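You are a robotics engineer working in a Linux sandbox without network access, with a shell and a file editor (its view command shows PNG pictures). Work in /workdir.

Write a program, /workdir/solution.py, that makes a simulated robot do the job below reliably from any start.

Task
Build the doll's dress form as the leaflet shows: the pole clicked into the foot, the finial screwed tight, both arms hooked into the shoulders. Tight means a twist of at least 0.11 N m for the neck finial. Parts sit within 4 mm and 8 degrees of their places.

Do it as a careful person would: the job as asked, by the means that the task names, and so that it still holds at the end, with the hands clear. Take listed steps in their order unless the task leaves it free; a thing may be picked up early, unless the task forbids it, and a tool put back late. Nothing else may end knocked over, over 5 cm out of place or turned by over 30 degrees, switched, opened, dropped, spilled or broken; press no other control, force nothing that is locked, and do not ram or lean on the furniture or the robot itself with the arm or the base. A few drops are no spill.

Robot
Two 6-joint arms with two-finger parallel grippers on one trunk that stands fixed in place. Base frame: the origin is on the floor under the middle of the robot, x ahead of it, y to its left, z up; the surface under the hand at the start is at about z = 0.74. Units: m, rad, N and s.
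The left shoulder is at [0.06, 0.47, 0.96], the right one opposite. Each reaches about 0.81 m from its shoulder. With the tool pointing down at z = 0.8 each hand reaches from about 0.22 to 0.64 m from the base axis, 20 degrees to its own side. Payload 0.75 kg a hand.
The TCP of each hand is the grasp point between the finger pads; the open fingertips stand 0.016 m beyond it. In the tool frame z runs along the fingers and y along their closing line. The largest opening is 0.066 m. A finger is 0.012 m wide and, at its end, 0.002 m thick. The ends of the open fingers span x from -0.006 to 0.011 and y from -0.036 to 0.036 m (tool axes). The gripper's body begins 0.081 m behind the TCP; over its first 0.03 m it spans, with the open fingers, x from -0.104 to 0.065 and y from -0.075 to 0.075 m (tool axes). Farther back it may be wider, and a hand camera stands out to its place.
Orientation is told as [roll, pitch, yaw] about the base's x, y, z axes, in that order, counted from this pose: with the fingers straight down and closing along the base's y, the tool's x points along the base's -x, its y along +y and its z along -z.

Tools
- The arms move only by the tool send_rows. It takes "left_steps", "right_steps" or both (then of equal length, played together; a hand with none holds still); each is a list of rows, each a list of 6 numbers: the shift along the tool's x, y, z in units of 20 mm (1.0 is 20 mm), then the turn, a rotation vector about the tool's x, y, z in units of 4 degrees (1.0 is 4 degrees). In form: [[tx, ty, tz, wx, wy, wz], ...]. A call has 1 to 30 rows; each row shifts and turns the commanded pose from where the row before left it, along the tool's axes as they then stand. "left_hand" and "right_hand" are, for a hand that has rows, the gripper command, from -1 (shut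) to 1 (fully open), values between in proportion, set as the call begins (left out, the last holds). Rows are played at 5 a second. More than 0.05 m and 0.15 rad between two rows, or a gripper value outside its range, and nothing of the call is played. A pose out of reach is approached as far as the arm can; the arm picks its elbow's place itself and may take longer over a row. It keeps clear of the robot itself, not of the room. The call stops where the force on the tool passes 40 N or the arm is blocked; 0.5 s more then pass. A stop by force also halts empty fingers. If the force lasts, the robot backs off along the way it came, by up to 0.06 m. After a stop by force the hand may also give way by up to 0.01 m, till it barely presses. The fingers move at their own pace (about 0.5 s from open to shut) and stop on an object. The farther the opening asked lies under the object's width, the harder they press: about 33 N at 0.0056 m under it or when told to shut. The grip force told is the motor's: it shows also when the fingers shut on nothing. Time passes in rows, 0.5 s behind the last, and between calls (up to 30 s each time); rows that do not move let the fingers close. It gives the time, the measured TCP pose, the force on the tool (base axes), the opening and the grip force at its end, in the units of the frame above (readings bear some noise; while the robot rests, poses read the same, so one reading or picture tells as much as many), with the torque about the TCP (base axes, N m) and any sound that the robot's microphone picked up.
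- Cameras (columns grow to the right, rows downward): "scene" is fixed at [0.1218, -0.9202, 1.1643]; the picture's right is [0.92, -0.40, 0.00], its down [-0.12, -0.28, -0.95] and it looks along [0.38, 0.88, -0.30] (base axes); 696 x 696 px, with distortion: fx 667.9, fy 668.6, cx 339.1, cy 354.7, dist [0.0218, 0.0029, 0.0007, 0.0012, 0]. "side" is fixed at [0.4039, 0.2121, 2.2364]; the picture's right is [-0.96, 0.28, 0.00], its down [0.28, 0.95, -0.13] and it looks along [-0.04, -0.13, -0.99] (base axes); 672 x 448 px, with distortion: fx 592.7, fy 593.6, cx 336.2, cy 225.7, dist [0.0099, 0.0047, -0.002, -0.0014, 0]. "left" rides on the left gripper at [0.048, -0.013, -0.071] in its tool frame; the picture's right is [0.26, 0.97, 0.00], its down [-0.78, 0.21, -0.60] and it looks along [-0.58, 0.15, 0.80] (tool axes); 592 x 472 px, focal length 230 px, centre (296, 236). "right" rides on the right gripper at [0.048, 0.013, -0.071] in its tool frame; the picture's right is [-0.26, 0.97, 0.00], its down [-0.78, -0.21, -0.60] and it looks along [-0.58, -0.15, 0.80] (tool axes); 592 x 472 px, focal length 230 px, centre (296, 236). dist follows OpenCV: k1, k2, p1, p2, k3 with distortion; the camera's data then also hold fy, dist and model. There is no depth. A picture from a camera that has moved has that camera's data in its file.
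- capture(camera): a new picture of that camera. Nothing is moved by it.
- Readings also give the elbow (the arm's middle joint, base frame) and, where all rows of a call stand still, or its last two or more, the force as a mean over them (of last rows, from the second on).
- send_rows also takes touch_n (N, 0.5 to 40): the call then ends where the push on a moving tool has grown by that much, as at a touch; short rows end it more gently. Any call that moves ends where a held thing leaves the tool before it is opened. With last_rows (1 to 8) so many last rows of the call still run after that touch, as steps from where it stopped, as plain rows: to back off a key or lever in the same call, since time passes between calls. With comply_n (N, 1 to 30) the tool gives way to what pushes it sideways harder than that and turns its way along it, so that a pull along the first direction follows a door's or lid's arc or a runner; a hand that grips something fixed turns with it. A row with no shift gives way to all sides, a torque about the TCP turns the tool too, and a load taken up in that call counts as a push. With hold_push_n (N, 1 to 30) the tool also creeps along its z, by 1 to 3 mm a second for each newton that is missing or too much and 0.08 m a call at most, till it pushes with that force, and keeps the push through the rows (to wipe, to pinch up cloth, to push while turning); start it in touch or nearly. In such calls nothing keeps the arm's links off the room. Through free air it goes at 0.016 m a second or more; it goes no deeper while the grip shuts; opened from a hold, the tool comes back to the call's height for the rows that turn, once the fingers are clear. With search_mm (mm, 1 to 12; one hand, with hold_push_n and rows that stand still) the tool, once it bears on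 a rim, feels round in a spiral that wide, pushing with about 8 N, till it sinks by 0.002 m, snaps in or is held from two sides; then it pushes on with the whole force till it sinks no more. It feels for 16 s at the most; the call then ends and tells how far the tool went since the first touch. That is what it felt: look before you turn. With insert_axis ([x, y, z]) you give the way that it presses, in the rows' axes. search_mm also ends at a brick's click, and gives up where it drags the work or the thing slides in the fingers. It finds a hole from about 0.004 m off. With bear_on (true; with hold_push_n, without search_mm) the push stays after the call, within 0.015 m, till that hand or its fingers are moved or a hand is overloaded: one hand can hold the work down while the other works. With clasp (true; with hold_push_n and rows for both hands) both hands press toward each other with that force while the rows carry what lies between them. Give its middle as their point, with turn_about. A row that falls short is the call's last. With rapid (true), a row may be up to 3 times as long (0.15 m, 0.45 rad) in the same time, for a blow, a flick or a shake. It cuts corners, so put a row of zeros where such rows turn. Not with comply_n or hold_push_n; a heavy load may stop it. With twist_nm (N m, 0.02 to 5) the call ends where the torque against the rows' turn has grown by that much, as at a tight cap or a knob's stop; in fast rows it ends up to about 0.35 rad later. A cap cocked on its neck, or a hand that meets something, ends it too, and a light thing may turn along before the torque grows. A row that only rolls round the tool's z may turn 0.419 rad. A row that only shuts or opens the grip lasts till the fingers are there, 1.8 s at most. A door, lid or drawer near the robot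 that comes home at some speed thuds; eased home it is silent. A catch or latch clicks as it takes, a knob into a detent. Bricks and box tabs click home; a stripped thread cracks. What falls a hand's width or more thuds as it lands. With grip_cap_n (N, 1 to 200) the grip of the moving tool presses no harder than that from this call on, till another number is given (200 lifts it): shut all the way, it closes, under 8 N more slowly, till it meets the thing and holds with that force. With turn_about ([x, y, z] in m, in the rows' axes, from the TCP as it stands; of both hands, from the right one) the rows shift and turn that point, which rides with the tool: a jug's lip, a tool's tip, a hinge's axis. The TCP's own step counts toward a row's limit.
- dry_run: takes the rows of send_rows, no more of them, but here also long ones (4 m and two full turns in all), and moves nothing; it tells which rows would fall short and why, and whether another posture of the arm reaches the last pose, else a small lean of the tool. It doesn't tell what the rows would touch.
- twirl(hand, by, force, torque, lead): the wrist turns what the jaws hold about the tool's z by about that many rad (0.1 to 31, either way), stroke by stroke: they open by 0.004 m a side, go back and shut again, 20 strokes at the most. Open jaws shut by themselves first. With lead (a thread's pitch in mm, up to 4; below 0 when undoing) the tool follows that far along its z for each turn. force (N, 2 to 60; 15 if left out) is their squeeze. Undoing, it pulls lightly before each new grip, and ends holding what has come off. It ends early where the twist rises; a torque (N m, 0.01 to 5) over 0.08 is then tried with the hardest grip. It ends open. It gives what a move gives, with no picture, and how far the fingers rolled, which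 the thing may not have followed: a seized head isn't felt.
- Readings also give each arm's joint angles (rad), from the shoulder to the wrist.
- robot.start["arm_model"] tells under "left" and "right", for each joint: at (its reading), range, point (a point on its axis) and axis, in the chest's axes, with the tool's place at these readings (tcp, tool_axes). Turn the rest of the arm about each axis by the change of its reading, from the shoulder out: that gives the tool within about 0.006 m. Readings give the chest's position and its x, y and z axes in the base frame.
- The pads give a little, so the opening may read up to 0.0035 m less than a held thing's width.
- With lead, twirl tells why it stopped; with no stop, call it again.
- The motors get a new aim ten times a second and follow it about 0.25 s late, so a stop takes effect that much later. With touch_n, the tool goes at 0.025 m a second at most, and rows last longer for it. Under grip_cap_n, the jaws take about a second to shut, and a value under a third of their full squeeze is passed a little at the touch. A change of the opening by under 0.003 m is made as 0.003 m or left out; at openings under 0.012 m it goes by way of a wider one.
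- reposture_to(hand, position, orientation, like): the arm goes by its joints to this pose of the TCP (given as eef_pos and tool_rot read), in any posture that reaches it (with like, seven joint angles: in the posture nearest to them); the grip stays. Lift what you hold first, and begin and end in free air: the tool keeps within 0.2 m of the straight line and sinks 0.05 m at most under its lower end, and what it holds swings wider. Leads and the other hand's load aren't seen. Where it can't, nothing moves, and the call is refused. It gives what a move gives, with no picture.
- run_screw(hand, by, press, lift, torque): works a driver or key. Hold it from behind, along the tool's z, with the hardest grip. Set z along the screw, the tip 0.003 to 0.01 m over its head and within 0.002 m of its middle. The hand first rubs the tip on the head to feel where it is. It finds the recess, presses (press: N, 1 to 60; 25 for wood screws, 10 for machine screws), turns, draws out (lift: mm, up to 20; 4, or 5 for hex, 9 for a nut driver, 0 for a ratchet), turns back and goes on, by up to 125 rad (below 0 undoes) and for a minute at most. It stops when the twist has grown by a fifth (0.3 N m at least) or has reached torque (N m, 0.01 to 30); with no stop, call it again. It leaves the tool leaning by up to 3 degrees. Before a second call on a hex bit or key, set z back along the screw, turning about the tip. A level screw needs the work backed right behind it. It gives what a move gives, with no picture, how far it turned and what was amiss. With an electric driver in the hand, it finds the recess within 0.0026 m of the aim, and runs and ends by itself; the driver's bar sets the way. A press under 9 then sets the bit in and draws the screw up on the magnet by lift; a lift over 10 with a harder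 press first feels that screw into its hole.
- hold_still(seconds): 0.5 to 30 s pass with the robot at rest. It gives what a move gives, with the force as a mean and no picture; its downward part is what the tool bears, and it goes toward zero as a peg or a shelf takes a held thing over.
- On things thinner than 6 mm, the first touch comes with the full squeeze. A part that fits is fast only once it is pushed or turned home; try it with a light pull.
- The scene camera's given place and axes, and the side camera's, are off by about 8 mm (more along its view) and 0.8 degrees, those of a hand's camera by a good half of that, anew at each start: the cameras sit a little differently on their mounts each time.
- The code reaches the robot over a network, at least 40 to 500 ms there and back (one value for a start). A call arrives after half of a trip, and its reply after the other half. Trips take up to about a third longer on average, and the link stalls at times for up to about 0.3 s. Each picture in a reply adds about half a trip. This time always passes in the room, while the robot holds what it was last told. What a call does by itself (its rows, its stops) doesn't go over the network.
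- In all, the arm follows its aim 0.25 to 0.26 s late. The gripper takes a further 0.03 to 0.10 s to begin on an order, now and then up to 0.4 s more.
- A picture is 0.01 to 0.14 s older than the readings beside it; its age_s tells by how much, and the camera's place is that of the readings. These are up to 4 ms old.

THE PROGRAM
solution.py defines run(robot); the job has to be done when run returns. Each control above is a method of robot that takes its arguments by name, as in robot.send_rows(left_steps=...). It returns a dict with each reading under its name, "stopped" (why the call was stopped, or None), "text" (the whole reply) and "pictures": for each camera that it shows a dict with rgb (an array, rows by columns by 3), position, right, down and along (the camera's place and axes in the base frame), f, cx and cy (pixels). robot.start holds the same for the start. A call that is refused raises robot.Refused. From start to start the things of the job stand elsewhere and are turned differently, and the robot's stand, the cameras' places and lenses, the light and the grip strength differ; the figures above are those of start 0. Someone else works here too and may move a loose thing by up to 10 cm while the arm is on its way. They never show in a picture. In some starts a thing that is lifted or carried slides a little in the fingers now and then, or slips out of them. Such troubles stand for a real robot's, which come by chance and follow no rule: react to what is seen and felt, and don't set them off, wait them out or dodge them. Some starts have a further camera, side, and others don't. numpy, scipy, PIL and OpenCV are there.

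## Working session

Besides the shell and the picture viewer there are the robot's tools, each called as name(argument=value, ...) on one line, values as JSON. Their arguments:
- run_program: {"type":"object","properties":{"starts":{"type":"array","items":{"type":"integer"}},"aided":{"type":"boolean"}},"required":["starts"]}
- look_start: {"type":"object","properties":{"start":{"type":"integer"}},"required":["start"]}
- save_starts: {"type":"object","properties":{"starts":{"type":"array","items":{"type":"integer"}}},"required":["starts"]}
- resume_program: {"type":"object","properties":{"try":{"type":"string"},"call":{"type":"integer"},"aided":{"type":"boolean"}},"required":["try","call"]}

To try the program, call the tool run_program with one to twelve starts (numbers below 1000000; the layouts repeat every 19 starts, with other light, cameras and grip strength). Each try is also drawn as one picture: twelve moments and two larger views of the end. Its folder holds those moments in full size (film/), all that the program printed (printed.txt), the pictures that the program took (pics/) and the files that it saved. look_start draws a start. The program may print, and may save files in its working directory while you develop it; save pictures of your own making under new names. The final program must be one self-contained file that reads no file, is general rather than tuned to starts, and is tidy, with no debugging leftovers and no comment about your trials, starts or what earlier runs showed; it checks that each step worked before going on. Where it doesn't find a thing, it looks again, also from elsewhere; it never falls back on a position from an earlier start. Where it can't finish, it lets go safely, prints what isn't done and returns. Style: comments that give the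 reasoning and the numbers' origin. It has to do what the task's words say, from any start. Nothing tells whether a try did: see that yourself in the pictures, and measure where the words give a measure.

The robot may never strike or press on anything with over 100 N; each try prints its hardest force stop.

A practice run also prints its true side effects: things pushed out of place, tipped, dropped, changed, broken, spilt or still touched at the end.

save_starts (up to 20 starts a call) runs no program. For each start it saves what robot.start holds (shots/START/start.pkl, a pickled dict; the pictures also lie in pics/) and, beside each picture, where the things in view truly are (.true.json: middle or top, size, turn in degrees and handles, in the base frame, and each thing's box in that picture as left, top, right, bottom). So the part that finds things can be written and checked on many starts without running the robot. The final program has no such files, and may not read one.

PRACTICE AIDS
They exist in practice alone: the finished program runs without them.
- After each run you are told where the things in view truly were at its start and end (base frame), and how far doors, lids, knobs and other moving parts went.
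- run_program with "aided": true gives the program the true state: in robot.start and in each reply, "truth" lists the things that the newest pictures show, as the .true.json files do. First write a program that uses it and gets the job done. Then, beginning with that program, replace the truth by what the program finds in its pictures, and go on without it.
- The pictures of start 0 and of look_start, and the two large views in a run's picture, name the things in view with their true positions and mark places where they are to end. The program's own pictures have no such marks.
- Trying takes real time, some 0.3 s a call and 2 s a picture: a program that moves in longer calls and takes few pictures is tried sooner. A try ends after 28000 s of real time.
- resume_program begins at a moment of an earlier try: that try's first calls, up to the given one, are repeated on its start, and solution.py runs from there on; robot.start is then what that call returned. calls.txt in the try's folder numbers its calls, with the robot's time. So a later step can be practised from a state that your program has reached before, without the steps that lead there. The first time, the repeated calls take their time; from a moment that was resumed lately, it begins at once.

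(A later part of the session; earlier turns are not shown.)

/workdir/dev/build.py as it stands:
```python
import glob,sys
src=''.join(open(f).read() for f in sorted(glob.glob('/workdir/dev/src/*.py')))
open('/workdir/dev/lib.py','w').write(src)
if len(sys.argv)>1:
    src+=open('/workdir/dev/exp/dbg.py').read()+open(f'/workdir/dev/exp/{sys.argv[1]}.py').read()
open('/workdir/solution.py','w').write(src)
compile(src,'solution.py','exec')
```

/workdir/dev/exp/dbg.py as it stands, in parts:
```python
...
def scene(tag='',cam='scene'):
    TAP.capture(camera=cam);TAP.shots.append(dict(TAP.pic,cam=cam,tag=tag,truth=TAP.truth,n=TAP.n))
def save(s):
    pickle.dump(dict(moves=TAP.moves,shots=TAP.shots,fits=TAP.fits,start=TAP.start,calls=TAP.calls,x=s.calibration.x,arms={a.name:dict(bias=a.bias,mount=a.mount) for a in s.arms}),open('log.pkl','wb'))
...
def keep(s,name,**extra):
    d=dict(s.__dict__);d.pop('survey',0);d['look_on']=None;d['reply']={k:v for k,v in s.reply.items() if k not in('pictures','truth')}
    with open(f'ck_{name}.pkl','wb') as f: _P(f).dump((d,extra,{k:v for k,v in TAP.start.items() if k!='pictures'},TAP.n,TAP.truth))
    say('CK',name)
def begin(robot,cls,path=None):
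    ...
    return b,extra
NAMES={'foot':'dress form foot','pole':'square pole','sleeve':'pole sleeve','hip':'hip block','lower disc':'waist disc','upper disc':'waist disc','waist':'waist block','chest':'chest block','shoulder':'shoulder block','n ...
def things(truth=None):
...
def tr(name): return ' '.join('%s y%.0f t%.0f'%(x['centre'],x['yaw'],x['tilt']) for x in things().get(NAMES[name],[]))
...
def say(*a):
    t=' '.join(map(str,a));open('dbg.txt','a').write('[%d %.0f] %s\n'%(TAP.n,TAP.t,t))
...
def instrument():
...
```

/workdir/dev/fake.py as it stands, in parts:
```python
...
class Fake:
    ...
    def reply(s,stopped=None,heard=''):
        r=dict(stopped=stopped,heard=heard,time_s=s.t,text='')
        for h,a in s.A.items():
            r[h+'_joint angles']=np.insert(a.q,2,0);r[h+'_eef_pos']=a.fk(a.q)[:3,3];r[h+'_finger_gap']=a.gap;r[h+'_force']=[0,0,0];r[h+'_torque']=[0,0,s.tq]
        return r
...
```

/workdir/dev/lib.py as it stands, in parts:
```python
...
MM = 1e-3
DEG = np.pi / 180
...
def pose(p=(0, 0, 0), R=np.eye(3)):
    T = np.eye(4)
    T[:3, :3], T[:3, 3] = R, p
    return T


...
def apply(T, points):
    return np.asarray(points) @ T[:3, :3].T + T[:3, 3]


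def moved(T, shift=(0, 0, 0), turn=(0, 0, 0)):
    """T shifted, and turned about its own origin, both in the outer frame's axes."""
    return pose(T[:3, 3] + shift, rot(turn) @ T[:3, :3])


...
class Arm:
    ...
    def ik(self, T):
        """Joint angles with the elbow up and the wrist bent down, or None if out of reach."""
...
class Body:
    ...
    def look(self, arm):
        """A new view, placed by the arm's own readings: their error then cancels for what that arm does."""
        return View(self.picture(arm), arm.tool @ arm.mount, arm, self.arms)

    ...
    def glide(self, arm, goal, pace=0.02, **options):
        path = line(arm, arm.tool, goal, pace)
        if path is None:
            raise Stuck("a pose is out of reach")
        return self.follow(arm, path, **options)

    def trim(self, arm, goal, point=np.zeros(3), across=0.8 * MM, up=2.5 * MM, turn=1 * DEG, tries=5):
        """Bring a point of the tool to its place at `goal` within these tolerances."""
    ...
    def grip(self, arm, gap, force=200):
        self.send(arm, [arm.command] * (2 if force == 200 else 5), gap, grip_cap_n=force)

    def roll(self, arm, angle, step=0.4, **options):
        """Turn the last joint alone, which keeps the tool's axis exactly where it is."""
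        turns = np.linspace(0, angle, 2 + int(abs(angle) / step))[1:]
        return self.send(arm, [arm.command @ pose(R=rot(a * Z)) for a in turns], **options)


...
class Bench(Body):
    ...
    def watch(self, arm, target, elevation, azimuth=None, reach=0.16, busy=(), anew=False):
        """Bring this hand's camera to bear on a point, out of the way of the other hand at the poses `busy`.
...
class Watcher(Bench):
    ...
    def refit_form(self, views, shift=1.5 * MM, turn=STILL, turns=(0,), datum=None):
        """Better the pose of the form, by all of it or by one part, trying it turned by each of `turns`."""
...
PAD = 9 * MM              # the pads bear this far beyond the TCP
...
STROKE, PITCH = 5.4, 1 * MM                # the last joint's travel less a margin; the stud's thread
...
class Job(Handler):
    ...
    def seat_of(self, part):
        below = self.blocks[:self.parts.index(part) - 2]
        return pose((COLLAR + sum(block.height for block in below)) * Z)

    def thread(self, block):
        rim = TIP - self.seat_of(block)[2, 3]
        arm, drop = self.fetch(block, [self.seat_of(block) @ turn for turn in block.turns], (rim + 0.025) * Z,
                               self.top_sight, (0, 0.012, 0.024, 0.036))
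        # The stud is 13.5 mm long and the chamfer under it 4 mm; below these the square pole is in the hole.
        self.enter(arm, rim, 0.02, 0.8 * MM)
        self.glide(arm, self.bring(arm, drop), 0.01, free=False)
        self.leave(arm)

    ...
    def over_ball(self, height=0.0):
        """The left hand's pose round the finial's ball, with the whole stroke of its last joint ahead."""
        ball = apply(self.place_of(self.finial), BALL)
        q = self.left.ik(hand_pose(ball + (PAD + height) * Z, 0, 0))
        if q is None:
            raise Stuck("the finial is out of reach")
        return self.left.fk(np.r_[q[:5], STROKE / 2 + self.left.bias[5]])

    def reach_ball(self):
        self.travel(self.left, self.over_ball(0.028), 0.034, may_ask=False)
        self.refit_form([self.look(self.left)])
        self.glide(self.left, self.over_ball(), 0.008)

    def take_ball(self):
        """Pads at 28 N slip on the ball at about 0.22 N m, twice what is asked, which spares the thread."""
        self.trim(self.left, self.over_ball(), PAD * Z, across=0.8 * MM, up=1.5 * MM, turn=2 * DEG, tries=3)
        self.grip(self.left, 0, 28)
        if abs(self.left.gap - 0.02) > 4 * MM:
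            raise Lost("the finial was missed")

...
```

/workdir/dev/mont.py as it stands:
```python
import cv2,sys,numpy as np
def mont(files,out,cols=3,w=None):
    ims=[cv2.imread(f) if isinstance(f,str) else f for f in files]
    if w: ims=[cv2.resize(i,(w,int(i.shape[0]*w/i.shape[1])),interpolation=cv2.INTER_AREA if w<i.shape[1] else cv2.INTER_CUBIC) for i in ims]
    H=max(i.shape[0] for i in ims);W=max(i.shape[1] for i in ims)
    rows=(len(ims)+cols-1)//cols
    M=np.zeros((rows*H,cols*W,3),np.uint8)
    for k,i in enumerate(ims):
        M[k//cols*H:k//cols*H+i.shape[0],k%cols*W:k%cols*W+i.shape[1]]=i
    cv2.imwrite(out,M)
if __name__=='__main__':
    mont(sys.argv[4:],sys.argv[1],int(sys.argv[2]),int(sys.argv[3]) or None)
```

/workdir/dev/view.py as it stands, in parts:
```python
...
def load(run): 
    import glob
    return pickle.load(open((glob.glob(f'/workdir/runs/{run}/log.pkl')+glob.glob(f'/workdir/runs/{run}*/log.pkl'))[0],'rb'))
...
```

View /workdir/runs/029_start4/film.png

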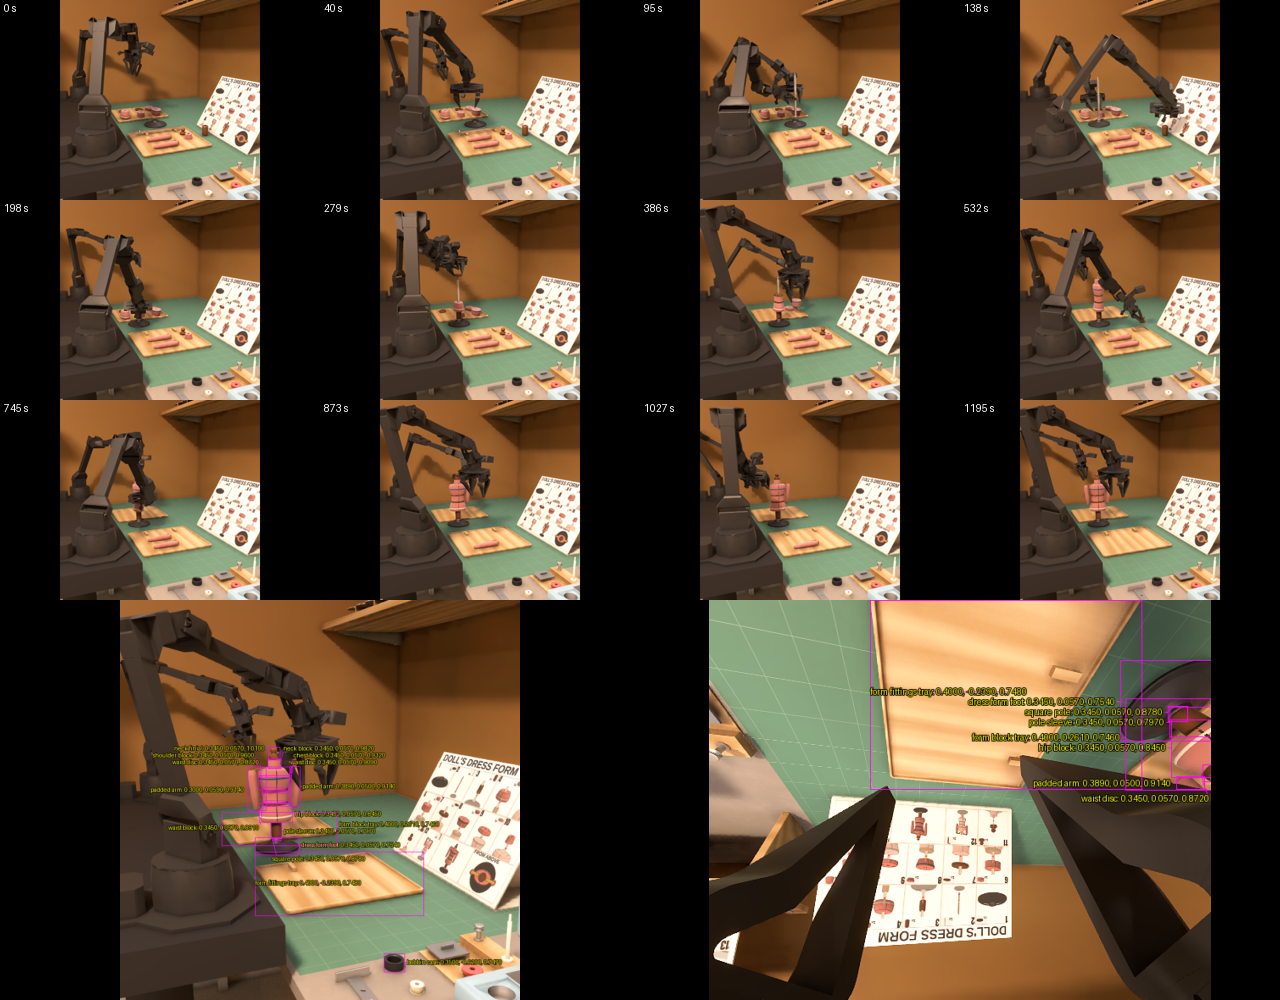

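```bash
cd /workdir/dev; cat tl.py view.py fv.py; python3 - <<'E'
import pickle
for r in ('029_start4','029_start8','029_start1','029_start15'):
    L=pickle.load(open(f'/workdir/runs/{r}/log.pkl','rb'));last=None
    print(r)
    for i,s in enumerate(L['shots']):
        t=s['truth'];t=t['things'] if isinstance(t,dict) else t
        a=[(x['centre'],x['yaw'],x['tilt']) for x in t if x['name']=='padded arm' and x['centre'][2]>.9]
        sh=[(x['centre'],x['yaw'],x['tilt']) for x in t if x['name']=='shoulder block']
        if a and a!=last: print(i,s['n'],s['cam'],a,sh);last=a
    if r=='029_start4': print([x for x in t if x['name']=='padded arm'])
E
```

```text
# tl.py RUN names... : truth over time
from view import *
L=load(sys.argv[1]);last=None
lo=int(sys.argv[2]);names=sys.argv[3:]
for i,s in enumerate(L['shots']):
    t=s.get('truth')
    if not t or s['n']<lo: continue
    t=t['things'] if isinstance(t,dict) else t
    row=' | '.join('%s %s y%.0f t%.0f'%(x['name'][:8],x['centre'],x['yaw'],x['tilt']) for x in t if any(n in x['name'] for n in names))
    if row!=last: print(i,s['n'],s['cam'],row)
    last=row
import sys,pickle,cv2,numpy as np
from mont import mont
def load(run): 
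    import glob
    return pickle.load(open((glob.glob(f'/workdir/runs/{run}/log.pkl')+glob.glob(f'/workdir/runs/{run}*/log.pkl'))[0],'rb'))
def bgr(s): return np.ascontiguousarray(s['rgb'][...,::-1])
def label(im,t):
    cv2.putText(im,t,(4,16),0,0.55,(0,0,0),3);cv2.putText(im,t,(4,16),0,0.55,(0,255,255),1);return im
if __name__=='__main__':
    # view.py run idxs [cols] [crop x0,y0,x1,y1] [scale]
    L=load(sys.argv[1]);S=L['shots']
    if len(sys.argv)<3:
        print([(i,s['cam'],s['tag']) for i,s in enumerate(S)]);sys.exit()
    idx=eval(sys.argv[2]);cols=int(sys.argv[3]) if len(sys.argv)>3 else 3
    ims=[]
    for i in idx:
        im=bgr(S[i])
        if len(sys.argv)>4 and sys.argv[4]!='-':
            x0,y0,x1,y1=eval(sys.argv[4]);im=im[y0:y1,x0:x1]
        if len(sys.argv)>5: im=cv2.resize(im,None,fx=float(sys.argv[5]),fy=float(sys.argv[5]),interpolation=cv2.INTER_CUBIC)
        ims.append(label(im.copy(),f"{i} {S[i]['cam']} {S[i]['tag']}"))
    mont(ims,'/workdir/pics/v.png',cols)
# fv.py RUN [fit idxs] cols size : overlay logged fits
from view import *
np.set_printoptions(precision=1,suppress=True,linewidth=200)
L=load(sys.argv[1]);F=L['fits'];S=L['shots']
if len(sys.argv)<3:
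    for i,f in enumerate(F): print(i,f['n'],f['tag'],f['shape'],'%.2f'%f['support'],f['step']*1e3,[(a,len(b)) for a,b in f['views']])
    sys.exit()
size=int(sys.argv[4]) if len(sys.argv)>4 else 400;ims=[]
for i in eval(sys.argv[2]):
    for k,a in F[i]['views']:
        if k<0: continue
        r=a if len(a) else np.array([[0,0],[592,472.]]);c=(r.min(0)+r.max(0))/2;z=size/max(np.ptp(r,axis=0).max()*1.25,60)
        im=cv2.warpAffine((255*(bgr(S[k])/255.)**.8).astype(np.uint8),np.c_[np.eye(2)*z,size/2-z*c].astype(float),(size,size),flags=cv2.INTER_CUBIC)
        for p in (a-c)*z+size/2: cv2.circle(im,(int(p[0]*8),int(p[1]*8)),6,(255,255,0),-1,16,3)
        ims.append(label(im,'f%d s%d %s %s %.2f'%(i,k,S[k]['cam'][0],F[i]['shape'],F[i]['support'])))
mont(ims,'/workdir/pics/v.png',int(sys.argv[3]) if len(sys.argv)>3 else 4)
029_start4
68 436 right [([0.416, 0.06, 0.937], 0.0, 1)] [([0.345, 0.057, 0.96], 180.0, 0)]
70 439 right [([0.396, 0.059, 0.937], 0.0, 1)] [([0.345, 0.057, 0.96], 180.0, 0)]
72 442 left [([0.396, 0.059, 0.937], 0.0, 0)] [([0.345, 0.057, 0.96], 180.0, 0)]
73 446 right [([0.393, 0.057, 0.917], 1.0, 0)] [([0.345, 0.057, 0.96], 180.0, 0)]
75 451 left [([0.39, 0.054, 0.914], 0.0, 7)] [([0.345, 0.057, 0.96], 180.0, 0)]
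83 506 right [([0.391, 0.063, 0.915], 4.0, 5), ([0.419, 0.065, 0.935], 8.0, 0)] [([0.345, 0.058, 0.96], -179.0, 0)]
85 509 right [([0.374, 0.061, 0.92], 0.0, 2), ([0.401, 0.061, 0.94], 2.0, 1)] [([0.327, 0.059, 0.962], -179.0, 5)]
87 512 left [([0.373, 0.061, 0.92], 0.0, 2), ([0.401, 0.061, 0.94], 2.0, 1)] [([0.326, 0.059, 0.962], -180.0, 5)]
88 516 right [([0.389, 0.059, 0.914], 0.0, 5)] [([0.345, 0.058, 0.96], -180.0, 0)]
92 562 left [([0.3, 0.059, 0.914], 176.0, 5)] [([0.345, 0.057, 0.96], -4.0, 0)]
94 579 right [([0.3, 0.059, 0.914], 176.0, 5), ([0.416, 0.056, 0.936], -5.0, 1)] [([0.345, 0.057, 0.96], -4.0, 0)]
96 582 right [([0.3, 0.059, 0.914], 176.0, 5), ([0.393, 0.055, 0.937], -3.0, 1)] [([0.345, 0.057, 0.96], -4.0, 0)]
98 585 left [([0.3, 0.059, 0.914], 176.0, 5), ([0.393, 0.055, 0.938], -3.0, 1)] [([0.345, 0.057, 0.96], -4.0, 0)]
99 591 right [([0.301, 0.059, 0.914], 176.0, 5), ([0.394, 0.055, 0.918], -2.0, 1)] [([0.345, 0.057, 0.96], -4.0, 0)]
101 596 left [([0.3, 0.059, 0.914], 176.0, 5), ([0.389, 0.05, 0.914], -4.0, 7)] [([0.345, 0.057, 0.96], -4.0, 0)]
[{'name': 'padded arm', 'centre': [0.3, 0.059, 0.914], 'size': [0.05, 0.024, 0.115], 'yaw': 176.0, 'tilt': 5, 'foot_top_z': [0.854, 0.973]}, {'name': 'padded arm', 'centre': [0.389, 0.05, 0.914], 'size': [0.05, 0.024, 0.115], 'yaw': -4.0, 'tilt': 7, 'foot_top_z': [0.854, 0.975]}]
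029_start8
114 591 right [([0.402, 0.096, 0.941], 1.0, 1)] [([0.337, 0.093, 0.959], 180.0, 0)]
116 594 right [([0.385, 0.092, 0.938], 1.0, 1)] [([0.337, 0.093, 0.959], 180.0, 0)]
117 595 left [([0.385, 0.092, 0.938], 1.0, 0)] [([0.337, 0.093, 0.959], 180.0, 0)]
118 597 left [([0.384, 0.092, 0.938], 1.0, 0)] [([0.337, 0.093, 0.959], 180.0, 0)]
119 603 right [([0.385, 0.092, 0.921], 1.0, 1)] [([0.337, 0.093, 0.959], 180.0, 0)]
121 608 left [([0.381, 0.091, 0.914], 0.0, 5)] [([0.337, 0.093, 0.959], 180.0, 0)]
126 631 left [([0.291, 0.091, 0.914], -173.0, 5)] [([0.335, 0.095, 0.959], 7.0, 0)]
128 647 right [([0.291, 0.091, 0.914], -173.0, 5), ([0.401, 0.104, 0.939], 7.0, 0)] [([0.335, 0.095, 0.959], 7.0, 0)]
130 650 right [([0.291, 0.091, 0.914], -173.0, 5), ([0.383, 0.101, 0.939], 6.0, 2)] [([0.335, 0.095, 0.959], 7.0, 0)]
133 659 right [([0.291, 0.09, 0.914], -173.0, 5), ([0.383, 0.101, 0.916], 8.0, 1)] [([0.335, 0.095, 0.959], 7.0, 0)]
135 664 left [([0.291, 0.09, 0.914], -173.0, 5), ([0.38, 0.099, 0.914], 7.0, 5)] [([0.335, 0.095, 0.959], 7.0, 0)]
029_start1
78 488 right [([0.422, 0.061, 0.935], 4.0, 1)] [([0.351, 0.056, 0.959], -177.0, 0)]
80 491 right [([0.4, 0.06, 0.934], 5.0, 0)] [([0.351, 0.056, 0.959], -177.0, 0)]
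82 494 left [([0.4, 0.06, 0.935], 5.0, 1)] [([0.351, 0.056, 0.959], -177.0, 0)]
83 503 right [([0.399, 0.059, 0.915], 4.0, 1)] [([0.351, 0.056, 0.959], -177.0, 0)]
85 508 left [([0.396, 0.055, 0.914], 3.0, 7)] [([0.351, 0.056, 0.959], -177.0, 0)]
90 533 left [([0.326, 0.02, 0.914], -124.0, 5)] [([0.353, 0.056, 0.959], 56.0, 0)]
92 546 left [([0.315, 0.037, 0.914], -153.0, 5)] [([0.355, 0.057, 0.959], 27.0, 0)]
94 560 left [([0.313, 0.043, 0.914], -162.0, 5)] [([0.356, 0.056, 0.959], 18.0, 0)]
96 574 left [([0.312, 0.056, 0.914], -180.0, 5)] [([0.357, 0.056, 0.959], 0.0, 0)]
029_start15
66 443 right [([0.431, 0.058, 0.937], 4.0, 0)] [([0.359, 0.055, 0.96], -178.0, 0)]
68 446 right [([0.41, 0.056, 0.937], 4.0, 0)] [([0.359, 0.055, 0.96], -178.0, 0)]
70 449 left [([0.409, 0.056, 0.938], 4.0, 0)] [([0.359, 0.055, 0.96], -178.0, 0)]
71 454 right [([0.408, 0.056, 0.92], 4.0, 1)] [([0.359, 0.055, 0.96], -178.0, 0)]
73 459 left [([0.404, 0.054, 0.914], 2.0, 6)] [([0.359, 0.055, 0.96], -178.0, 0)]
81 514 right [([0.406, 0.061, 0.915], 6.0, 3), ([0.433, 0.062, 0.938], 8.0, 1)] [([0.359, 0.055, 0.96], -178.0, 0)]
83 519 right [([0.404, 0.059, 0.914], 2.0, 5)] [([0.359, 0.055, 0.96], -178.0, 0)]
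87 567 left [([0.369, 0.008, 0.914], -80.0, 5)] [([0.36, 0.052, 0.96], 100.0, 0)]
89 579 left [([0.332, 0.026, 0.914], -145.0, 5)] [([0.368, 0.052, 0.96], 35.0, 0)]
91 595 left [([0.325, 0.043, 0.914], -166.0, 5)] [([0.368, 0.055, 0.96], 14.0, 0)]
93 608 left [([0.324, 0.056, 0.914], 179.0, 5)] [([0.369, 0.056, 0.96], -1.0, 0)]
```

```bash
cd /workdir/dev; cat > yw.py <<'E'
# yw.py RUN lo : yaws of the stack against the foot, over time
from view import *
L=load(sys.argv[1]);last=None;lo=int(sys.argv[2])
order=['square pole','pole sleeve','hip block','waist disc','waist block','chest block','shoulder block','neck block']
for i,s in enumerate(L['shots']):
    t=s.get('truth')
    if not t or s['n']<lo: continue
    t=t['things'] if isinstance(t,dict) else t
    f=[x for x in t if 'foot' in x['name']]
    if not f: continue
    f=f[0];st=sorted([x for x in t if x['name'] in order and np.hypot(*np.subtract(x['centre'],f['centre'])[:2])<.006],key=lambda x:x['centre'][2]-('square' in x['name']))
    row='foot %s y%.0f t%.0f | '%(f['centre'][:2],f['yaw'],f['tilt'])+' '.join('%s %+.0f'%(x['name'].split()[1 if 'disc' in x['name'] or 'pole' in x['name'] else 0],(x['yaw']-f['yaw']+45)%90-45) for x in st)
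    if row!=last: print(i,s['n'],s['tag'],row)
    last=row
E
for r in 4 15 1 8; do echo $r; python3 yw.py 029_start$r 280 | cut -c1-170| head -24; done
```

```text
4
46 280 neck foot [0.348, 0.053] y-89 t0 | pole +0 sleeve -3 hip -1 disc -1 waist +1 disc +0 chest +0 shoulder +0 neck +0
62 408 finial foot [0.347, 0.052] y-95 t0 | pole +0 sleeve -3 hip +0 disc +0 waist +7 disc +6 chest +5 shoulder +5 neck +4
66 422 first arm foot [0.345, 0.058] y176 t0 | pole -1 sleeve -3 hip -1 disc -1 waist +6 disc +5 chest +4 shoulder +4 neck +3
83 506 first arm foot [0.345, 0.058] y176 t0 | pole +0 sleeve -3 hip +0 disc +0 waist +7 disc +6 chest +5 shoulder +5 neck +4
85 509 first arm foot [0.344, 0.058] y176 t5 | sleeve -3
88 516 first arm foot [0.345, 0.058] y176 t0 | pole -1 sleeve -3 hip -1 disc -1 waist +6 disc +5 chest +4 shoulder +4 neck +3
92 562 second arm foot [0.345, 0.057] y-8 t0 | pole -1 sleeve -3 hip -1 disc -1 waist +6 disc +5 chest +4 shoulder +4 neck +3
15
48 290 neck foot [0.357, 0.053] y-89 t0 | pole +1 sleeve +1 hip +1 disc +1 waist -1 disc +0 chest +0 shoulder +0 neck +0
50 298 neck foot [0.357, 0.053] y-89 t0 | pole +1 sleeve +1 hip +1 disc +1 waist -1 disc +0 chest +0 shoulder +0 neck +1
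57 328 finial foot [0.357, 0.053] y-89 t0 | pole +1 sleeve +1 hip +1 disc +1 waist +0 disc +1 chest +1 shoulder +1 neck +1
58 393 finial foot [0.358, 0.052] y-97 t0 | pole +1 sleeve +1 hip +1 disc +1 waist +7 disc +7 chest +5 shoulder +4 neck +1
62 410 first arm foot [0.358, 0.055] y-138 t0 | pole +1 sleeve +1 hip +0 disc +1 waist +7 disc +6 chest +4 shoulder +3 neck +1
63 413 first arm foot [0.358, 0.054] y-138 t0 | pole +1 sleeve +1 hip +0 disc +1 waist +7 disc +6 chest +4 shoulder +3 neck +1
64 426 first arm foot [0.359, 0.055] y178 t0 | pole +1 sleeve +1 hip +1 disc +1 waist +7 disc +7 chest +5 shoulder +4 neck +2
73 459 first arm foot [0.359, 0.055] y178 t0 | pole +1 sleeve +1 hip +1 disc +1 waist +7 disc +7 chest +5 shoulder +4 neck +1
81 514 first arm foot [0.359, 0.055] y178 t0 | pole +1 sleeve +1 hip +1 disc +1 waist +8 disc +7 chest +5 shoulder +4 neck +2
87 567 second arm foot [0.36, 0.052] y96 t0 | pole +1 sleeve +1 hip +1 disc +1 waist +7 disc +7 chest +5 shoulder +4 neck +1
89 579 second arm foot [0.368, 0.052] y32 t0 | pole +0 sleeve +0 hip +0 disc +0 waist +7 disc +6 chest +4 shoulder +3 neck +1
91 595 second arm foot [0.368, 0.055] y11 t0 | pole +1 sleeve +1 hip +0 disc +1 waist +7 disc +6 chest +4 shoulder +3 neck +1
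93 608 second arm foot [0.369, 0.056] y-4 t0 | pole +0 sleeve +1 hip +0 disc +0 waist +7 disc +6 chest +4 shoulder +3 neck +1
1
49 286 neck foot [0.349, 0.052] y-89 t0 | pole -1 sleeve -4 hip -1 disc -1 waist -1 disc +1 chest +1 shoulder +1 neck +2
51 297 neck foot [0.349, 0.052] y-89 t0 | pole -1 sleeve -4 hip -1 disc -1 waist -1 disc +1 chest +0 shoulder +0 neck +0
58 332 finial foot [0.349, 0.052] y-89 t0 | pole -1 sleeve -4 hip -1 disc -1 waist -1 disc +1 chest +0 shoulder -1 neck +0
59 385 finial foot [0.349, 0.053] y-90 t0 | pole -1 sleeve -4 hip -2 disc -2 waist +0 disc +1 chest +0 shoulder -1 neck -1
63 402 first arm foot [0.351, 0.054] y-156 t0 | pole -1 sleeve -4 hip -1 disc -1 waist +0 disc +1 chest +0 shoulder -1 neck -1
65 416 first arm foot [0.352, 0.055] y-157 t0 | pole -1 sleeve -4 hip -1 disc -1 waist +0 disc +1 chest +0 shoulder -1 neck -1
67 429 first arm foot [0.351, 0.056] y-161 t0 | pole -1 sleeve -4 hip -2 disc -2 waist +0 disc +1 chest -1 shoulder -1 neck -1
69 442 first arm foot [0.351, 0.056] y-163 t0 | pole -1 sleeve -4 hip -1 disc -1 waist +0 disc +1 chest +0 shoulder -1 neck -1
76 470 first arm foot [0.352, 0.056] y-176 t0 | pole -1 sleeve -3 hip -1 disc -1 waist +0 disc +1 chest +0 shoulder -1 neck -1
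90 533 second arm foot [0.352, 0.056] y57 t0 | pole -1 sleeve -3 hip -1 disc -1 waist +1 disc +1 chest +0 shoulder -1 neck -1
92 546 second arm foot [0.354, 0.057] y28 t0 | pole -1 sleeve -3 hip -1 disc -1 waist +0 disc +1 chest +0 shoulder -1 neck -1
94 560 second arm foot [0.355, 0.056] y19 t0 | pole -1 sleeve -4 hip -2 disc -2 waist +0 disc +0 chest -1 shoulder -1 neck -1
96 574 second arm foot [0.357, 0.056] y1 t0 | pole -1 sleeve -4 hip -1 disc -1 waist +0 disc +1 chest +0 shoulder -1 neck -1
8
60 283 hip foot [0.342, 0.088] y-91 t0 | pole +1 sleeve -4
61 294 hip foot [0.342, 0.088] y-91 t0 | pole +1 sleeve -4 hip -6
63 303 hip foot [0.342, 0.088] y-91 t0 | pole +1 sleeve -4 hip -5
66 316 lower disc foot [0.342, 0.088] y-91 t0 | pole +1 sleeve -4 hip -5 disc -5
68 325 lower disc foot [0.342, 0.088] y-91 t0 | pole +1 sleeve -4 hip -5 disc +1
71 339 waist foot [0.342, 0.088] y-91 t0 | pole +1 sleeve -4 hip -5 disc +1 waist -5
73 347 waist foot [0.342, 0.088] y-91 t0 | pole +1 sleeve -4 hip -5 disc +1 waist -6
76 358 waist foot [0.342, 0.088] y-91 t0 | pole +1 sleeve -4 hip -5 disc +1 waist -4
81 392 upper disc foot [0.342, 0.088] y-91 t0 | pole +1 sleeve -4 hip -5 disc +1 waist -4 disc -5
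83 401 upper disc foot [0.343, 0.088] y-92 t0 | pole +2 sleeve -3 hip -4 disc +2 waist -2 disc +6
86 416 chest foot [0.343, 0.088] y-92 t0 | pole +2 sleeve -3 hip -4 disc +2 waist -2 disc +6 chest -4
88 425 chest foot [0.343, 0.088] y-92 t0 | pole +2 sleeve -3 hip -4 disc +2 waist -2 disc +6 chest -3
91 438 shoulder foot [0.343, 0.088] y-92 t0 | pole +2 sleeve -3 hip -4 disc +2 waist -2 disc +6 chest -3 shoulder -4
93 446 shoulder foot [0.343, 0.088] y-92 t0 | pole +2 sleeve -3 hip -4 disc +2 waist -2 disc +6 chest -3 shoulder +0
96 462 neck foot [0.343, 0.088] y-92 t0 | pole +2 sleeve -3 hip -4 disc +2 waist -2 disc +6 chest -3 shoulder +0 neck -4
98 471 neck foot [0.343, 0.088] y-92 t0 | pole +2 sleeve -3 hip -4 disc +2 waist -2 disc +6 chest -3 shoulder +0 neck -2
105 499 finial foot [0.343, 0.088] y-92 t0 | pole +2 sleeve -3 hip -4 disc +2 waist -2 disc +7 chest -3 shoulder +0 neck +0
106 552 finial foot [0.34, 0.09] y-98 t0 | pole +2 sleeve -2 hip -2 disc +4 waist +4 disc +7 chest +0 shoulder +3 neck +2
110 566 first arm foot [0.337, 0.091] y-156 t0 | pole +1 sleeve -3 hip -3 disc +4 waist +4 disc +7 chest -1 shoulder +2 neck +2
112 579 first arm foot [0.336, 0.093] y178 t0 | pole +1 sleeve -3 hip -3 disc +4 waist +3 disc +7 chest -1 shoulder +2 neck +1
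126 631 second arm foot [0.336, 0.095] y5 t0 | pole +1 sleeve -3 hip -3 disc +4 waist +3 disc +7 chest -1 shoulder +2 neck +1
132 653 second arm foot [0.336, 0.095] y5 t0 | pole +1 sleeve -3 hip -3 disc +3 waist +3 disc +7 chest -1 shoulder +2 neck +1
133 659 second arm foot [0.336, 0.095] y5 t0 | pole +1 sleeve -3 hip -3 disc +4 waist +3 disc +7 chest -1 shoulder +2 neck +1
```

```bash
cd /workdir/runs; for r in 1 15; do awk '/== tighten/{f=1} f' 029_start$r/dbg.txt | cut -c1-200 | grep -v "CK\|roll 5.4 True\|compare\|trim\|seated\|STOPPED"; done
```

```text
[323 638] == tighten finial
[373 768] roll 5.4 False q6 -2.42 tq 0.05 gap 0.0194
[379 780] roll 1.2 False q6 2.51 tq 0.0 gap 0.019
[380 781] roll 0.1 True q6 2.41 tq 0.4 gap 0.019
[387 788] done [0.349, 0.053, 1.009] y8 t0 | foot [0.349, 0.053, 0.754] y-90 t0 [345.7  51.5 738.7] r[ 0.   0.  88.3]
[387 788] == hook first arm
[397 810] roll 1.5 True q6 1.18 tq 0.28 gap 0.0194
[410 840] roll 0.4 True q6 2.31 tq 0.32 gap 0.0194
[423 870] roll 0.4 True q6 2.33 tq 0.21 gap 0.019
[436 901] roll 0.3 True q6 2.39 tq 0.11 gap 0.0194
[442 914] free_hands ('the form does not turn', 'build:1666 hook:1596 turn_form:1587')
[456 942] search first arm [ 305.1 -320.2  751.7] r[61.6 71.5 63.1] [0.365, -0.223, 0.753] y-90 t88 [0.365, -0.308, 0.753] y-90 t88
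[456 942] == hook first arm
[464 962] roll 0.3 True q6 2.46 tq 0.31 gap 0.019
[470 976] turned [349.6  55.1 739.4] r[-0.   0.   3.5] [0.351, 0.056, 0.959] y-177 t0 [0.352, 0.056, 0.754] y-176 t0
[470 976] plan right w 0.20 tilt 75 az -147 93 drop 0
[484 1002] picked gap 19.0 from 41
[505 1038] leave [ 0.  -0.6  0.1] r[ 0.   0.  -0.1] F [-4.7 -3.2  2.9]
[509 1042] free_hands ('the first arm is not in its place', 'build:1666 hook:1603 leave:1424')
[517 1063] == hook second arm
[528 1092] roll 3.2 True q6 -0.47 tq 0.25 gap 0.0197
[541 1120] roll 1.0 True q6 1.72 tq 0.25 gap 0.0194
[554 1151] roll 0.5 True q6 2.23 tq 0.16 gap 0.0194
[568 1182] roll 0.3 True q6 2.37 tq 0.15 gap 0.0194
[575 1196] Traceback (most recent call last):
  File "solution.py", line 1596, in hook
    self.turn_form(seat, facing)
    ~~~~~~~~~~~~~~^^^^^^^^^^^^^^
  File "solution.py", line 1775, in g
    r=f(s,*a,**k)
  File "solution.py", line 1587, in turn_form
    raise Stuck("the form does not turn")
<run_path>.Stuck: the form does not turn

During handling of the above exception, another exception occurred:

Traceback (most recent call last):
  File "solution.py", line 1674, in build
    self.free_hands()
    ~~~~~~~~~~~~~~~^^
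  File "solution.py", line 1774, in g
    if before: before(s,*a,**k)
               ~~~~~~^^^^^^^^^^
  File "solution.py", line 1810, in limit
    if len(NT)>MAXT: scene('end');raise KeyError('enough')
                                  ^^^^^^^^^^^^^^^^^^^^^^^^
KeyError: 'enough'

[322 615] == tighten finial
[381 754] roll 5.4 False q6 2.41 tq 0.01 gap 0.0195
[387 764] roll 1.2 False q6 2.46 tq -0.01 gap 0.0191
[388 766] roll 0.1 True q6 2.36 tq 0.23 gap 0.0191
[395 772] done [0.358, 0.052, 1.01] y-17 t0 | foot [0.358, 0.052, 0.754] y-97 t0 [359.8  52.3 737.7] r[ 0.  -0.  88.3]
[395 772] == hook first arm
[405 794] roll 1.5 True q6 1.16 tq 0.08 gap 0.0191
[420 827] roll 0.8 True q6 1.92 tq 0.3 gap 0.0191
[426 839] turned [361.9  55.6 739.2] r[ 0.  -0.   3.2] [0.359, 0.055, 0.96] y-178 t0 [0.359, 0.055, 0.754] y178 t0
[426 839] plan right w 0.18 tilt 80 az -127 93 drop 0
[439 863] picked gap 19.1 from 41
[456 892] leave [-0.5 -0.5  0. ] r[ 0.2 -0.3 -0.1] F [-1.6  0.6  0.6]
[460 895] free_hands ('the first arm is not in its place', 'build:1666 hook:1603 leave:1424')
[497 969] survey missing ['second arm'] 46
[497 969] search first arm [ 409.5 -319.4  752.6] r[60.7 71.5 62.7] [0.404, 0.054, 0.914] y2 t6 [0.466, -0.307, 0.753] y-90 t88
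[497 969] == hook first arm
[497 969] turned [361.9  56.1 738.9] r[ 0. -0.  8.] [0.359, 0.055, 0.96] y-178 t0 [0.359, 0.055, 0.754] y178 t0
[497 969] plan right w 0.15 tilt 75 az -144 98 drop 0
[510 998] picked gap 19.1 from 41
[516 1016] put first arm [ 411.3 -319.1  753.1] r[60.  72.4 62.3]
[553 1099] survey missing [] 64
[553 1099] search second arm [ 411.2 -319.8  752.3] r[60.9 71.4 63.3] [0.404, 0.059, 0.914] y2 t5 [0.467, -0.307, 0.753] y-90 t88
[553 1099] == hook second arm
[562 1125] roll 3.2 True q6 -0.45 tq 0.04 gap 0.0183
[574 1152] roll 1.7 True q6 0.98 tq 0.19 gap 0.0179
[589 1185] roll 0.6 True q6 2.11 tq 0.24 gap 0.0195
[602 1215] roll 0.3 True q6 2.44 tq 0.1 gap 0.0191
[609 1230] Traceback (most recent call last):
  File "solution.py", line 1596, in hook
    self.turn_form(seat, facing)
    ~~~~~~~~~~~~~~^^^^^^^^^^^^^^
  File "solution.py", line 1775, in g
    r=f(s,*a,**k)
  File "solution.py", line 1587, in turn_form
    raise Stuck("the form does not turn")
<run_path>.Stuck: the form does not turn

During handling of the above exception, another exception occurred:

Traceback (most recent call last):
  File "solution.py", line 1674, in build
    self.free_hands()
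    ~~~~~~~~~~~~~~~^^
  File "solution.py", line 1774, in g
    if before: before(s,*a,**k)
               ~~~~~~^^^^^^^^^^
  File "solution.py", line 1810, in limit
    if len(NT)>MAXT: scene('end');raise KeyError('enough')
                                  ^^^^^^^^^^^^^^^^^^^^^^^^
KeyError: 'enough'
```

```bash
cd /workdir/runs; awk '/== thread hip/{exit} 1' 029_start8/dbg.txt | cut -c1-190 | grep -v "CK\|press"; cd ../dev; python3 yw.py 029_start8 0 | head -12
```

```text
[28 48] survey missing [] 28
[28 48] == stand_pole pole
[28 48] plan right w 0.11 tilt 80 az -178 90 drop 0
[34 76] picked gap 9.1 from 30
[43 101] compare [-2.4  1.9 24.2] r[ 0.3  0.2 -0.2] sup [100.  97.  95.  78.  76.  49.] F [-1.1 -0.7  0.3]
[44 103] trim True [ 0.2  0.6 22.1] r[ 0.1 -0.2  0.2]
[48 110] done [0.43, 0.11, 0.879] y1 t0 | foot [0.43, 0.11, 0.754] y-90 t0 [429.8 107.3 740.1] r[ 0.   0.  89.9]
[48 110] == click_pole pole
[54 118] heard: snap
[62 137] done [0.344, 0.087, 0.878] y2 t0 | foot [0.344, 0.087, 0.754] y-89 t0 [346.6  89.8 739.9] r[ 0.   0.  89.8]
[62 137] == thread sleeve
[62 137] plan right w 0.14 tilt 60 az 56 120 drop 0
[70 154] picked gap 27.6 from 48
[75 165] free_hands ('the form has moved', 'build:1666 thread:1497 enter:1404 compare:1347 refit_form:1169')
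[76 167] put sleeve [ 512.1 -176.8  745.6] r[ 0. -0. 26.]
[89 197] seated sleeve False 0.10 [-0.  -0.5  0.  -0.2 -1.3  0.4]
[96 210] search sleeve [ 512.8 -174.9  746.5] r[-0.  -0.  26.9] [0.514, -0.174, 0.77] y-153 t0
[96 210] == thread sleeve
[96 210] plan right w 0.22 tilt 60 az 57 111 drop 0
[104 227] picked gap 27.6 from 48
[109 238] compare [  0.7  -0.6 238.2] r[ 0.7 -0.  -0.1] sup [90. 87. 89. 88. 88. 58.] F [-8.4 -9.3 -4.9]
[111 241] trim True [  0.5  -0.1 239. ] r[ 0.1 -0.   0.4]
[119 256] compare [ -0.2   0.2 240.4] r[-0.2  0.3 -0.3] sup [86. 89. 87. 71. 83. 45.] F [-1.1 -1.5 -1.2]
[119 256] trim True [ -0.2   0.2 240.4] r[-0.2  0.3 -0.3]
[127 270] compare [  0.1   0.5 239.1] r[-0.1  0.3 -0.1] sup [91. 90. 90. 65. 73. 51.] F [3.6 2.6 0.6]
[130 275] trim True [  0.1   1.8 238.8] r[-0.1  0.   0.3]
[138 289] compare [ -1.4  -1.5 241.6] r[-1.1  2.4 -0.1] sup [91. 91. 91. 66. 75. 50.] F [3.7 4.1 1.1]
[144 299] trim True [ -0.1  -2.2 237.9] r[-0.1  0.1  0.1]
[152 313] compare [ -1.4   0.7 244.4] r[-0.  -0.3 -0.2] sup [90. 91. 90. 73. 68. 55.] F [ 6.6  5.4 -0.9]
[154 316] trim True [  1.7   0.4 240.7] r[-0.1 -0.4  0.2]
[162 331] compare [ -1.7  -0.7 242.7] r[-1.4  2.  -0.2] sup [94. 92. 93. 63. 78. 51.] F [ 6.4  6.2 -0.2]
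[165 336] trim True [ -1.6  -0.4 238.1] r[ 0.1 -0.  -0. ]
[173 350] compare [  0.    0.9 240.1] r[-0.4  0.6  0.1] sup [92. 92. 91. 76. 78. 48.] F [-0.3 -0.4  0. ]
[174 352] trim True [ -0.2   0.1 238.7] r[-0.1  0.  -0. ]
[177 357] free_hands ('the sleeve does not go in', 'build:1666 thread:1497 enter:1416')
[178 358] put sleeve [ 511.4 -176.5  745.8] r[-0.  -0.  27.3]
[191 389] seated sleeve False 0.09 [ 0.3 -0.3  0.2  1.7 -0.9  0.2]
[198 403] search sleeve [ 513.  -175.8  746. ] r[ 0. -0. 28.] [0.515, -0.174, 0.77] y-152 t0
[198 403] == thread sleeve
[198 403] plan right w 0.21 tilt 60 az 58 113 drop 0
[208 423] picked gap 27.6 from 48
[213 433] compare [  1.5  -0.7 236.6] r[0.2 0.4 0.2] sup [86. 86. 86. 88. 88. 57.] F [8.8 9.5 3.3]
[218 442] trim True [ -0.1  -0.3 239.9] r[-0.3 -0.2 -0.2]
[226 456] compare [ -0.4  -0.3 247.2] r[-0.4 -0.4 -0.1] sup [88. 88. 87. 70. 74. 52.] F [ 1.8  0.6 -1.7]
[227 458] trim True [  0.1  -0.  236.6] r[ 0.1  0.1 -0. ]
[235 472] compare [ -0.4  -1.4 239. ] r[-0.2  0.4 -0.2] sup [89. 89. 89. 76. 74. 48.] F [-1.8 -2.5 -1.8]
[236 474] trim True [  0.2   1.4 237.7] r[0.2 0.3 0.1]
[244 488] compare [ -1.2   0.5 240.2] r[-0.2  0.3  0.1] sup [89. 89. 88. 78. 65. 49.] F [5.1 4.4 1.5]
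[245 490] trim True [ -0.   -0.9 239.6] r[-0.3 -0.3 -0.1]
[253 504] compare [ -0.   -0.3 245.3] r[-0.4 -0.4  0. ] sup [87. 87. 85. 91. 70. 55.] F [-2.8 -3.5 -2.5]
[258 512] trim True [  1.7  -0.2 239.4] r[0.2 0.  0.2]
[261 522] leave [-0.3 -0.7 -0.1] r[-0.3 -0.   0.1] F [-4.6 -4.7  1.5]
[265 526] seated sleeve True 0.81 [ 0.3 -0.2  0.1 -2.2  1.3  0.8]
[265 526] done [0.342, 0.088, 0.797] y-95 t0 | foot [0.342, 0.088, 0.754] y-91 t0 [340.9  85.6 739.9] r[-0.  -0.  83.4]
0 30 pole foot [0.43, 0.11] y-90 t0 | 
1 39 pole foot [0.43, 0.11] y-90 t0 | pole -1
3 43 pole foot [0.43, 0.11] y-90 t0 | pole +0
4 62 pole foot [0.344, 0.087] y-89 t0 | pole +1
15 108 sleeve foot [0.344, 0.087] y-89 t0 | pole +1 sleeve -10
17 116 sleeve foot [0.344, 0.087] y-89 t0 | pole +1 sleeve -9
35 180 sleeve foot [0.344, 0.087] y-89 t0 | pole +1
42 212 sleeve foot [0.344, 0.087] y-89 t0 | pole +1 sleeve -7
44 223 sleeve foot [0.343, 0.087] y-90 t0 | pole +2 sleeve -7
47 232 sleeve foot [0.343, 0.087] y-90 t0 | pole +2 sleeve -6
53 250 sleeve foot [0.342, 0.088] y-91 t0 | pole +2 sleeve -5
56 264 sleeve foot [0.342, 0.088] y-91 t0 | pole +1 sleeve -4
```

```bash
cd /workdir/dev; python3 fv.py 029_start8 | awk '$2>=60 && $2<=110' | cut -c1-150
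```

```text
7 62 pole form 0.65 [ 3.7  3.5 -0.2  0.   0.   0. ] [(4, 222)]
8 64 sleeve sleeve 0.94 [-1.8 -1.   0.2  0.   0.  -3. ] [(5, 93)]
9 64 sleeve sleeve 0.93 [-0.  -0.   0.   0.   0.  -0.9] [(5, 92)]
10 75 sleeve sleeve 0.90 [-0.8  0.5 -0.1 -2.4  3.   9.8] [(6, 89)]
11 75 sleeve sleeve 0.90 [-0.8  0.5 -0.1  2.2  3.7 14.1] [(6, 89)]
12 75 sleeve sleeve 0.89 [-0.8  0.6 -0.1 20.1  3.8 24.5] [(6, 88)]
13 75 sleeve sleeve 0.88 [ 1.1  3.2 -0.3  0.   0.   0. ] [(7, 69)]
14 75 sleeve sleeve 0.90 [-0.1 -0.   0.1  2.2 -6.4 -1.5] [(6, 88), (7, 64)]
15 75 sleeve form 0.22 [-1.6 -0.9 -0.3  0.   0.   0. ] [(6, 48), (7, 40)]
16 78 sleeve sleeve 0.89 [-0.6 -0.1  0.9  3.4 -3.  -4. ] [(8, 84)]
17 89 sleeve form 0.81 [ -2.9  -4.3  -1.1  -0.   -0.  -10.1] [(9, 145), (10, 153)]
18 89 sleeve form 0.83 [-2.8 -4.4 -1.2 -0.  -0.  62.5] [(9, 142), (10, 153)]
19 89 sleeve form 0.76 [ -2.7  -4.3  -1.2  -0.   -0.  -38.9] [(9, 144), (10, 149)]
20 89 sleeve sleeve 0.10 [-0.  -0.5  0.  -0.2 -1.3  0.4] [(9, 34), (10, 36)]
21 98 sleeve sleeve 0.92 [-1.4 -1.6 -0.7  0.   0.  -1.9] [(14, 91)]
22 98 sleeve sleeve 0.93 [ 0.   0.  -0.  -0.   0.  -1.9] [(14, 90)]
23 109 sleeve sleeve 0.90 [-0.8  0.1  0.3  0.4 -3.9  2.5] [(15, 88)]
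24 109 sleeve sleeve 0.87 [-0.8  0.1  0.3  3.5 -2.4  4.5] [(15, 87)]
25 109 sleeve sleeve 0.89 [-0.8  0.1  0.3  9.7 -0.9  8.7] [(15, 87)]
26 109 sleeve sleeve 0.88 [ 1.8  2.9 -0.5  0.   0.   0. ] [(16, 65)]
27 109 sleeve sleeve 0.88 [-0.  -0.   0.1  1.7 -1.8 -1.8] [(15, 86), (16, 64)]
28 109 sleeve form 0.58 [-1.9 -0.7  1.3  0.   0.   0. ] [(15, 44), (16, 36)]
```

```bash
cd /workdir/runs; grep -B4 -A8 "free_hands ('the chest" 029_start1/dbg.txt | cut -c1-190;  grep -B4 -A6 "free_hands ('the lower" 029_start15/dbg.txt | cut -c1-190; cd ../dev; python3 tl.py 029_start1 150 chest | head -5;  python3 tl.py 029_start15 100 disc | head -8; for r in 1 4 15 8; do grep -c compare ../runs/029_start$r/dbg.txt; done
```

```text
[202 404] done [0.349, 0.053, 0.872] y90 t0 [0.349, 0.052, 0.909] y92 t0 | foot [0.349, 0.052, 0.754] y-89 t0 [347.7  50.7 740.8] r[ 0.   0.  89.3]
[202 404] == thread chest
[202 404] plan left w 0.48 tilt 20 az -90 -91 drop 0
[212 421] STOPPED stopped in row 5 (left hand): the held thing left the tool; the commanded pose is now the measured one
[213 422] free_hands ('the chest slipped out of the fingers', 'build:1666 thread:1494 fetch:1387 pick:1295 glide:940 follow:1709 follow:924 send:897')
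[222 441] seated upper disc True 0.95 [ -0.1  -0.3  -0.6   8.3 -12.2   2.8]
[222 441] seated chest False 0.11 [-0.3  0.2 -1.   5.7 -4.9 -1.9]
[229 455] search chest [505.7 194.8 743.9] r[-0.  -0.  91.7] [0.507, 0.195, 0.763] y-88 t0
[229 455] == thread chest
[229 455] plan left w 0.46 tilt 20 az -88 -88 drop 0
[236 470] picked gap 56.1 from 66
[241 481] compare [ 0.9 -0.4 98.5] r[-0.1  0.  -0.1] sup [90. 92. 91. 96. 93. 76.] F [ 1.2 -2.5  1.1]
[242 484] trim True [ 0.3 -0.1 96.9] r[-0.1  0.1  0. ]
[117 234] seated hip True 0.91 [ 0.5  0.9  0.8  1.3 -1.9 -0.6]
[117 234] CK thread_hip
[117 234] done [0.356, 0.053, 0.845] y-88 t0 | foot [0.357, 0.053, 0.754] y-89 t0 [358.9  54.5 738.5] r[ 0.   0.  90.9]
[117 234] == thread lower disc
[124 252] free_hands ('the lower disc was missed', 'build:1666 thread:1494 fetch:1384 prepare:1270 pick:1293')
[133 271] seated hip True 0.76 [-0.2  0.7 -0.3 19.3 -4.8  8.5]
[140 284] search lower disc [432.9 266.7 745.4] r[  0.   -0.  152.6] [0.431, 0.266, 0.749] y-29 t0 [0.539, 0.431, 0.744] y-159 t0
[140 284] == thread lower disc
[151 307] picked gap 44.9 from 66
[151 307] put lower disc [444. 348. 745.] r[ 0.   0.  69.8]
[157 318] plan left w 0.20 tilt 45 az -110 -89 drop 24
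21 152 left chest bl [0.5, 0.195, 0.763] y-90 t0
33 220 left chest bl [0.507, 0.195, 0.763] y-88 t0
39 240 left chest bl [0.349, 0.053, 1.03] y-88 t0
41 248 left chest bl [0.349, 0.052, 0.932] y-88 t0
51 297 left chest bl [0.349, 0.052, 0.932] y-89 t0
10 107 left waist di [0.478, 0.338, 0.749] y-34 t0 | waist di [0.539, 0.431, 0.744] y-159 t0
15 131 left waist di [0.431, 0.266, 0.749] y-29 t0 | waist di [0.539, 0.431, 0.744] y-159 t0
21 153 left waist di [0.443, 0.346, 0.81] y-109 t1 | waist di [0.539, 0.431, 0.744] y-159 t0
22 159 left waist di [0.442, 0.347, 0.749] y-109 t0 | waist di [0.539, 0.431, 0.744] y-159 t0
23 172 left waist di [0.358, 0.056, 1.02] y-89 t0 | waist di [0.539, 0.431, 0.744] y-159 t0
25 180 left waist di [0.357, 0.053, 0.872] y-88 t0 | waist di [0.539, 0.431, 0.744] y-159 t0
33 219 left waist di [0.357, 0.053, 0.872] y-88 t0 | waist di [0.358, 0.055, 1.019] y90 t1
35 228 left waist di [0.357, 0.053, 0.872] y-88 t0 | waist di [0.357, 0.053, 0.909] y91 t0
13
22
14
29
```

```bash
cd /workdir/dev; grep "CK cap" ../runs/029_start*/dbg.txt; cat > exp/tq3.py <<'E'
def run(robot):
    instrument();b,_=begin(robot,Job,('029_start4','cap_finial'))
    left,right=b.arms
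    def state(tag):
        scene(tag,'right');say(tag,'tq',b.reply['left_torque'],'F',b.reply['left_force'],'gap',left.gap,'q6 %.2f'%left.q[5],'| fin',tr('finial'),'| foot',tr('foot'),'| neck',tr('neck'),'| waist',tr('waist'))
    def flange(h=0.):
        T=b.over_ball(h-0.0223+0.0075);return T
    try:
        b.watch(right,apply(b.foot.pose,0.15*Z),10*DEG,reach=0.25)
        b.reach_ball();state('start')
        for i in range(10):
            b.take_ball()
            if i<6: b.roll(left,STROKE,0.4);state('stroke%d'%i)
            else:
                for k in range(4): b.roll(left,STROKE/4,0.15);state('stroke%d.%d'%(i,k))
            b.built[b.finial]=pose(max(b.seat_of(b.finial)[2,3],b.built[b.finial][2,3]-PITCH*STROKE/2/np.pi)*Z)
            b.grip(left,0.044);b.roll(left,left.ik(left.command)[5]-STROKE/2)
            if i==8: break
        b.glide(left,b.over_ball(0.028));b.refit_form([b.look(left)],3*MM)
        b.glide(left,flange(),0.008);b.trim(left,flange(),PAD*Z,up=1*MM,turn=2*DEG);b.grip(left,0);state('flange')
        for k in range(6): b.roll(left,0.6,0.12);state('turn%d'%k)
        b.grip(left,0.044);state('open');b.glide(left,moved(left.tool,0.04*Z))
    except BaseException as e: say(traceback.format_exc(-3));print(repr(e))
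    keep(b,'end');save(b)
E
python3 build.py tq3
```

```text
../runs/029_start1/dbg.txt:[323 638] CK cap_finial
../runs/029_start15/dbg.txt:[322 615] CK cap_finial
../runs/029_start4/dbg.txt:[335 613] CK cap_finial
../runs/029_start8/dbg.txt:[492 1008] CK cap_finial
```

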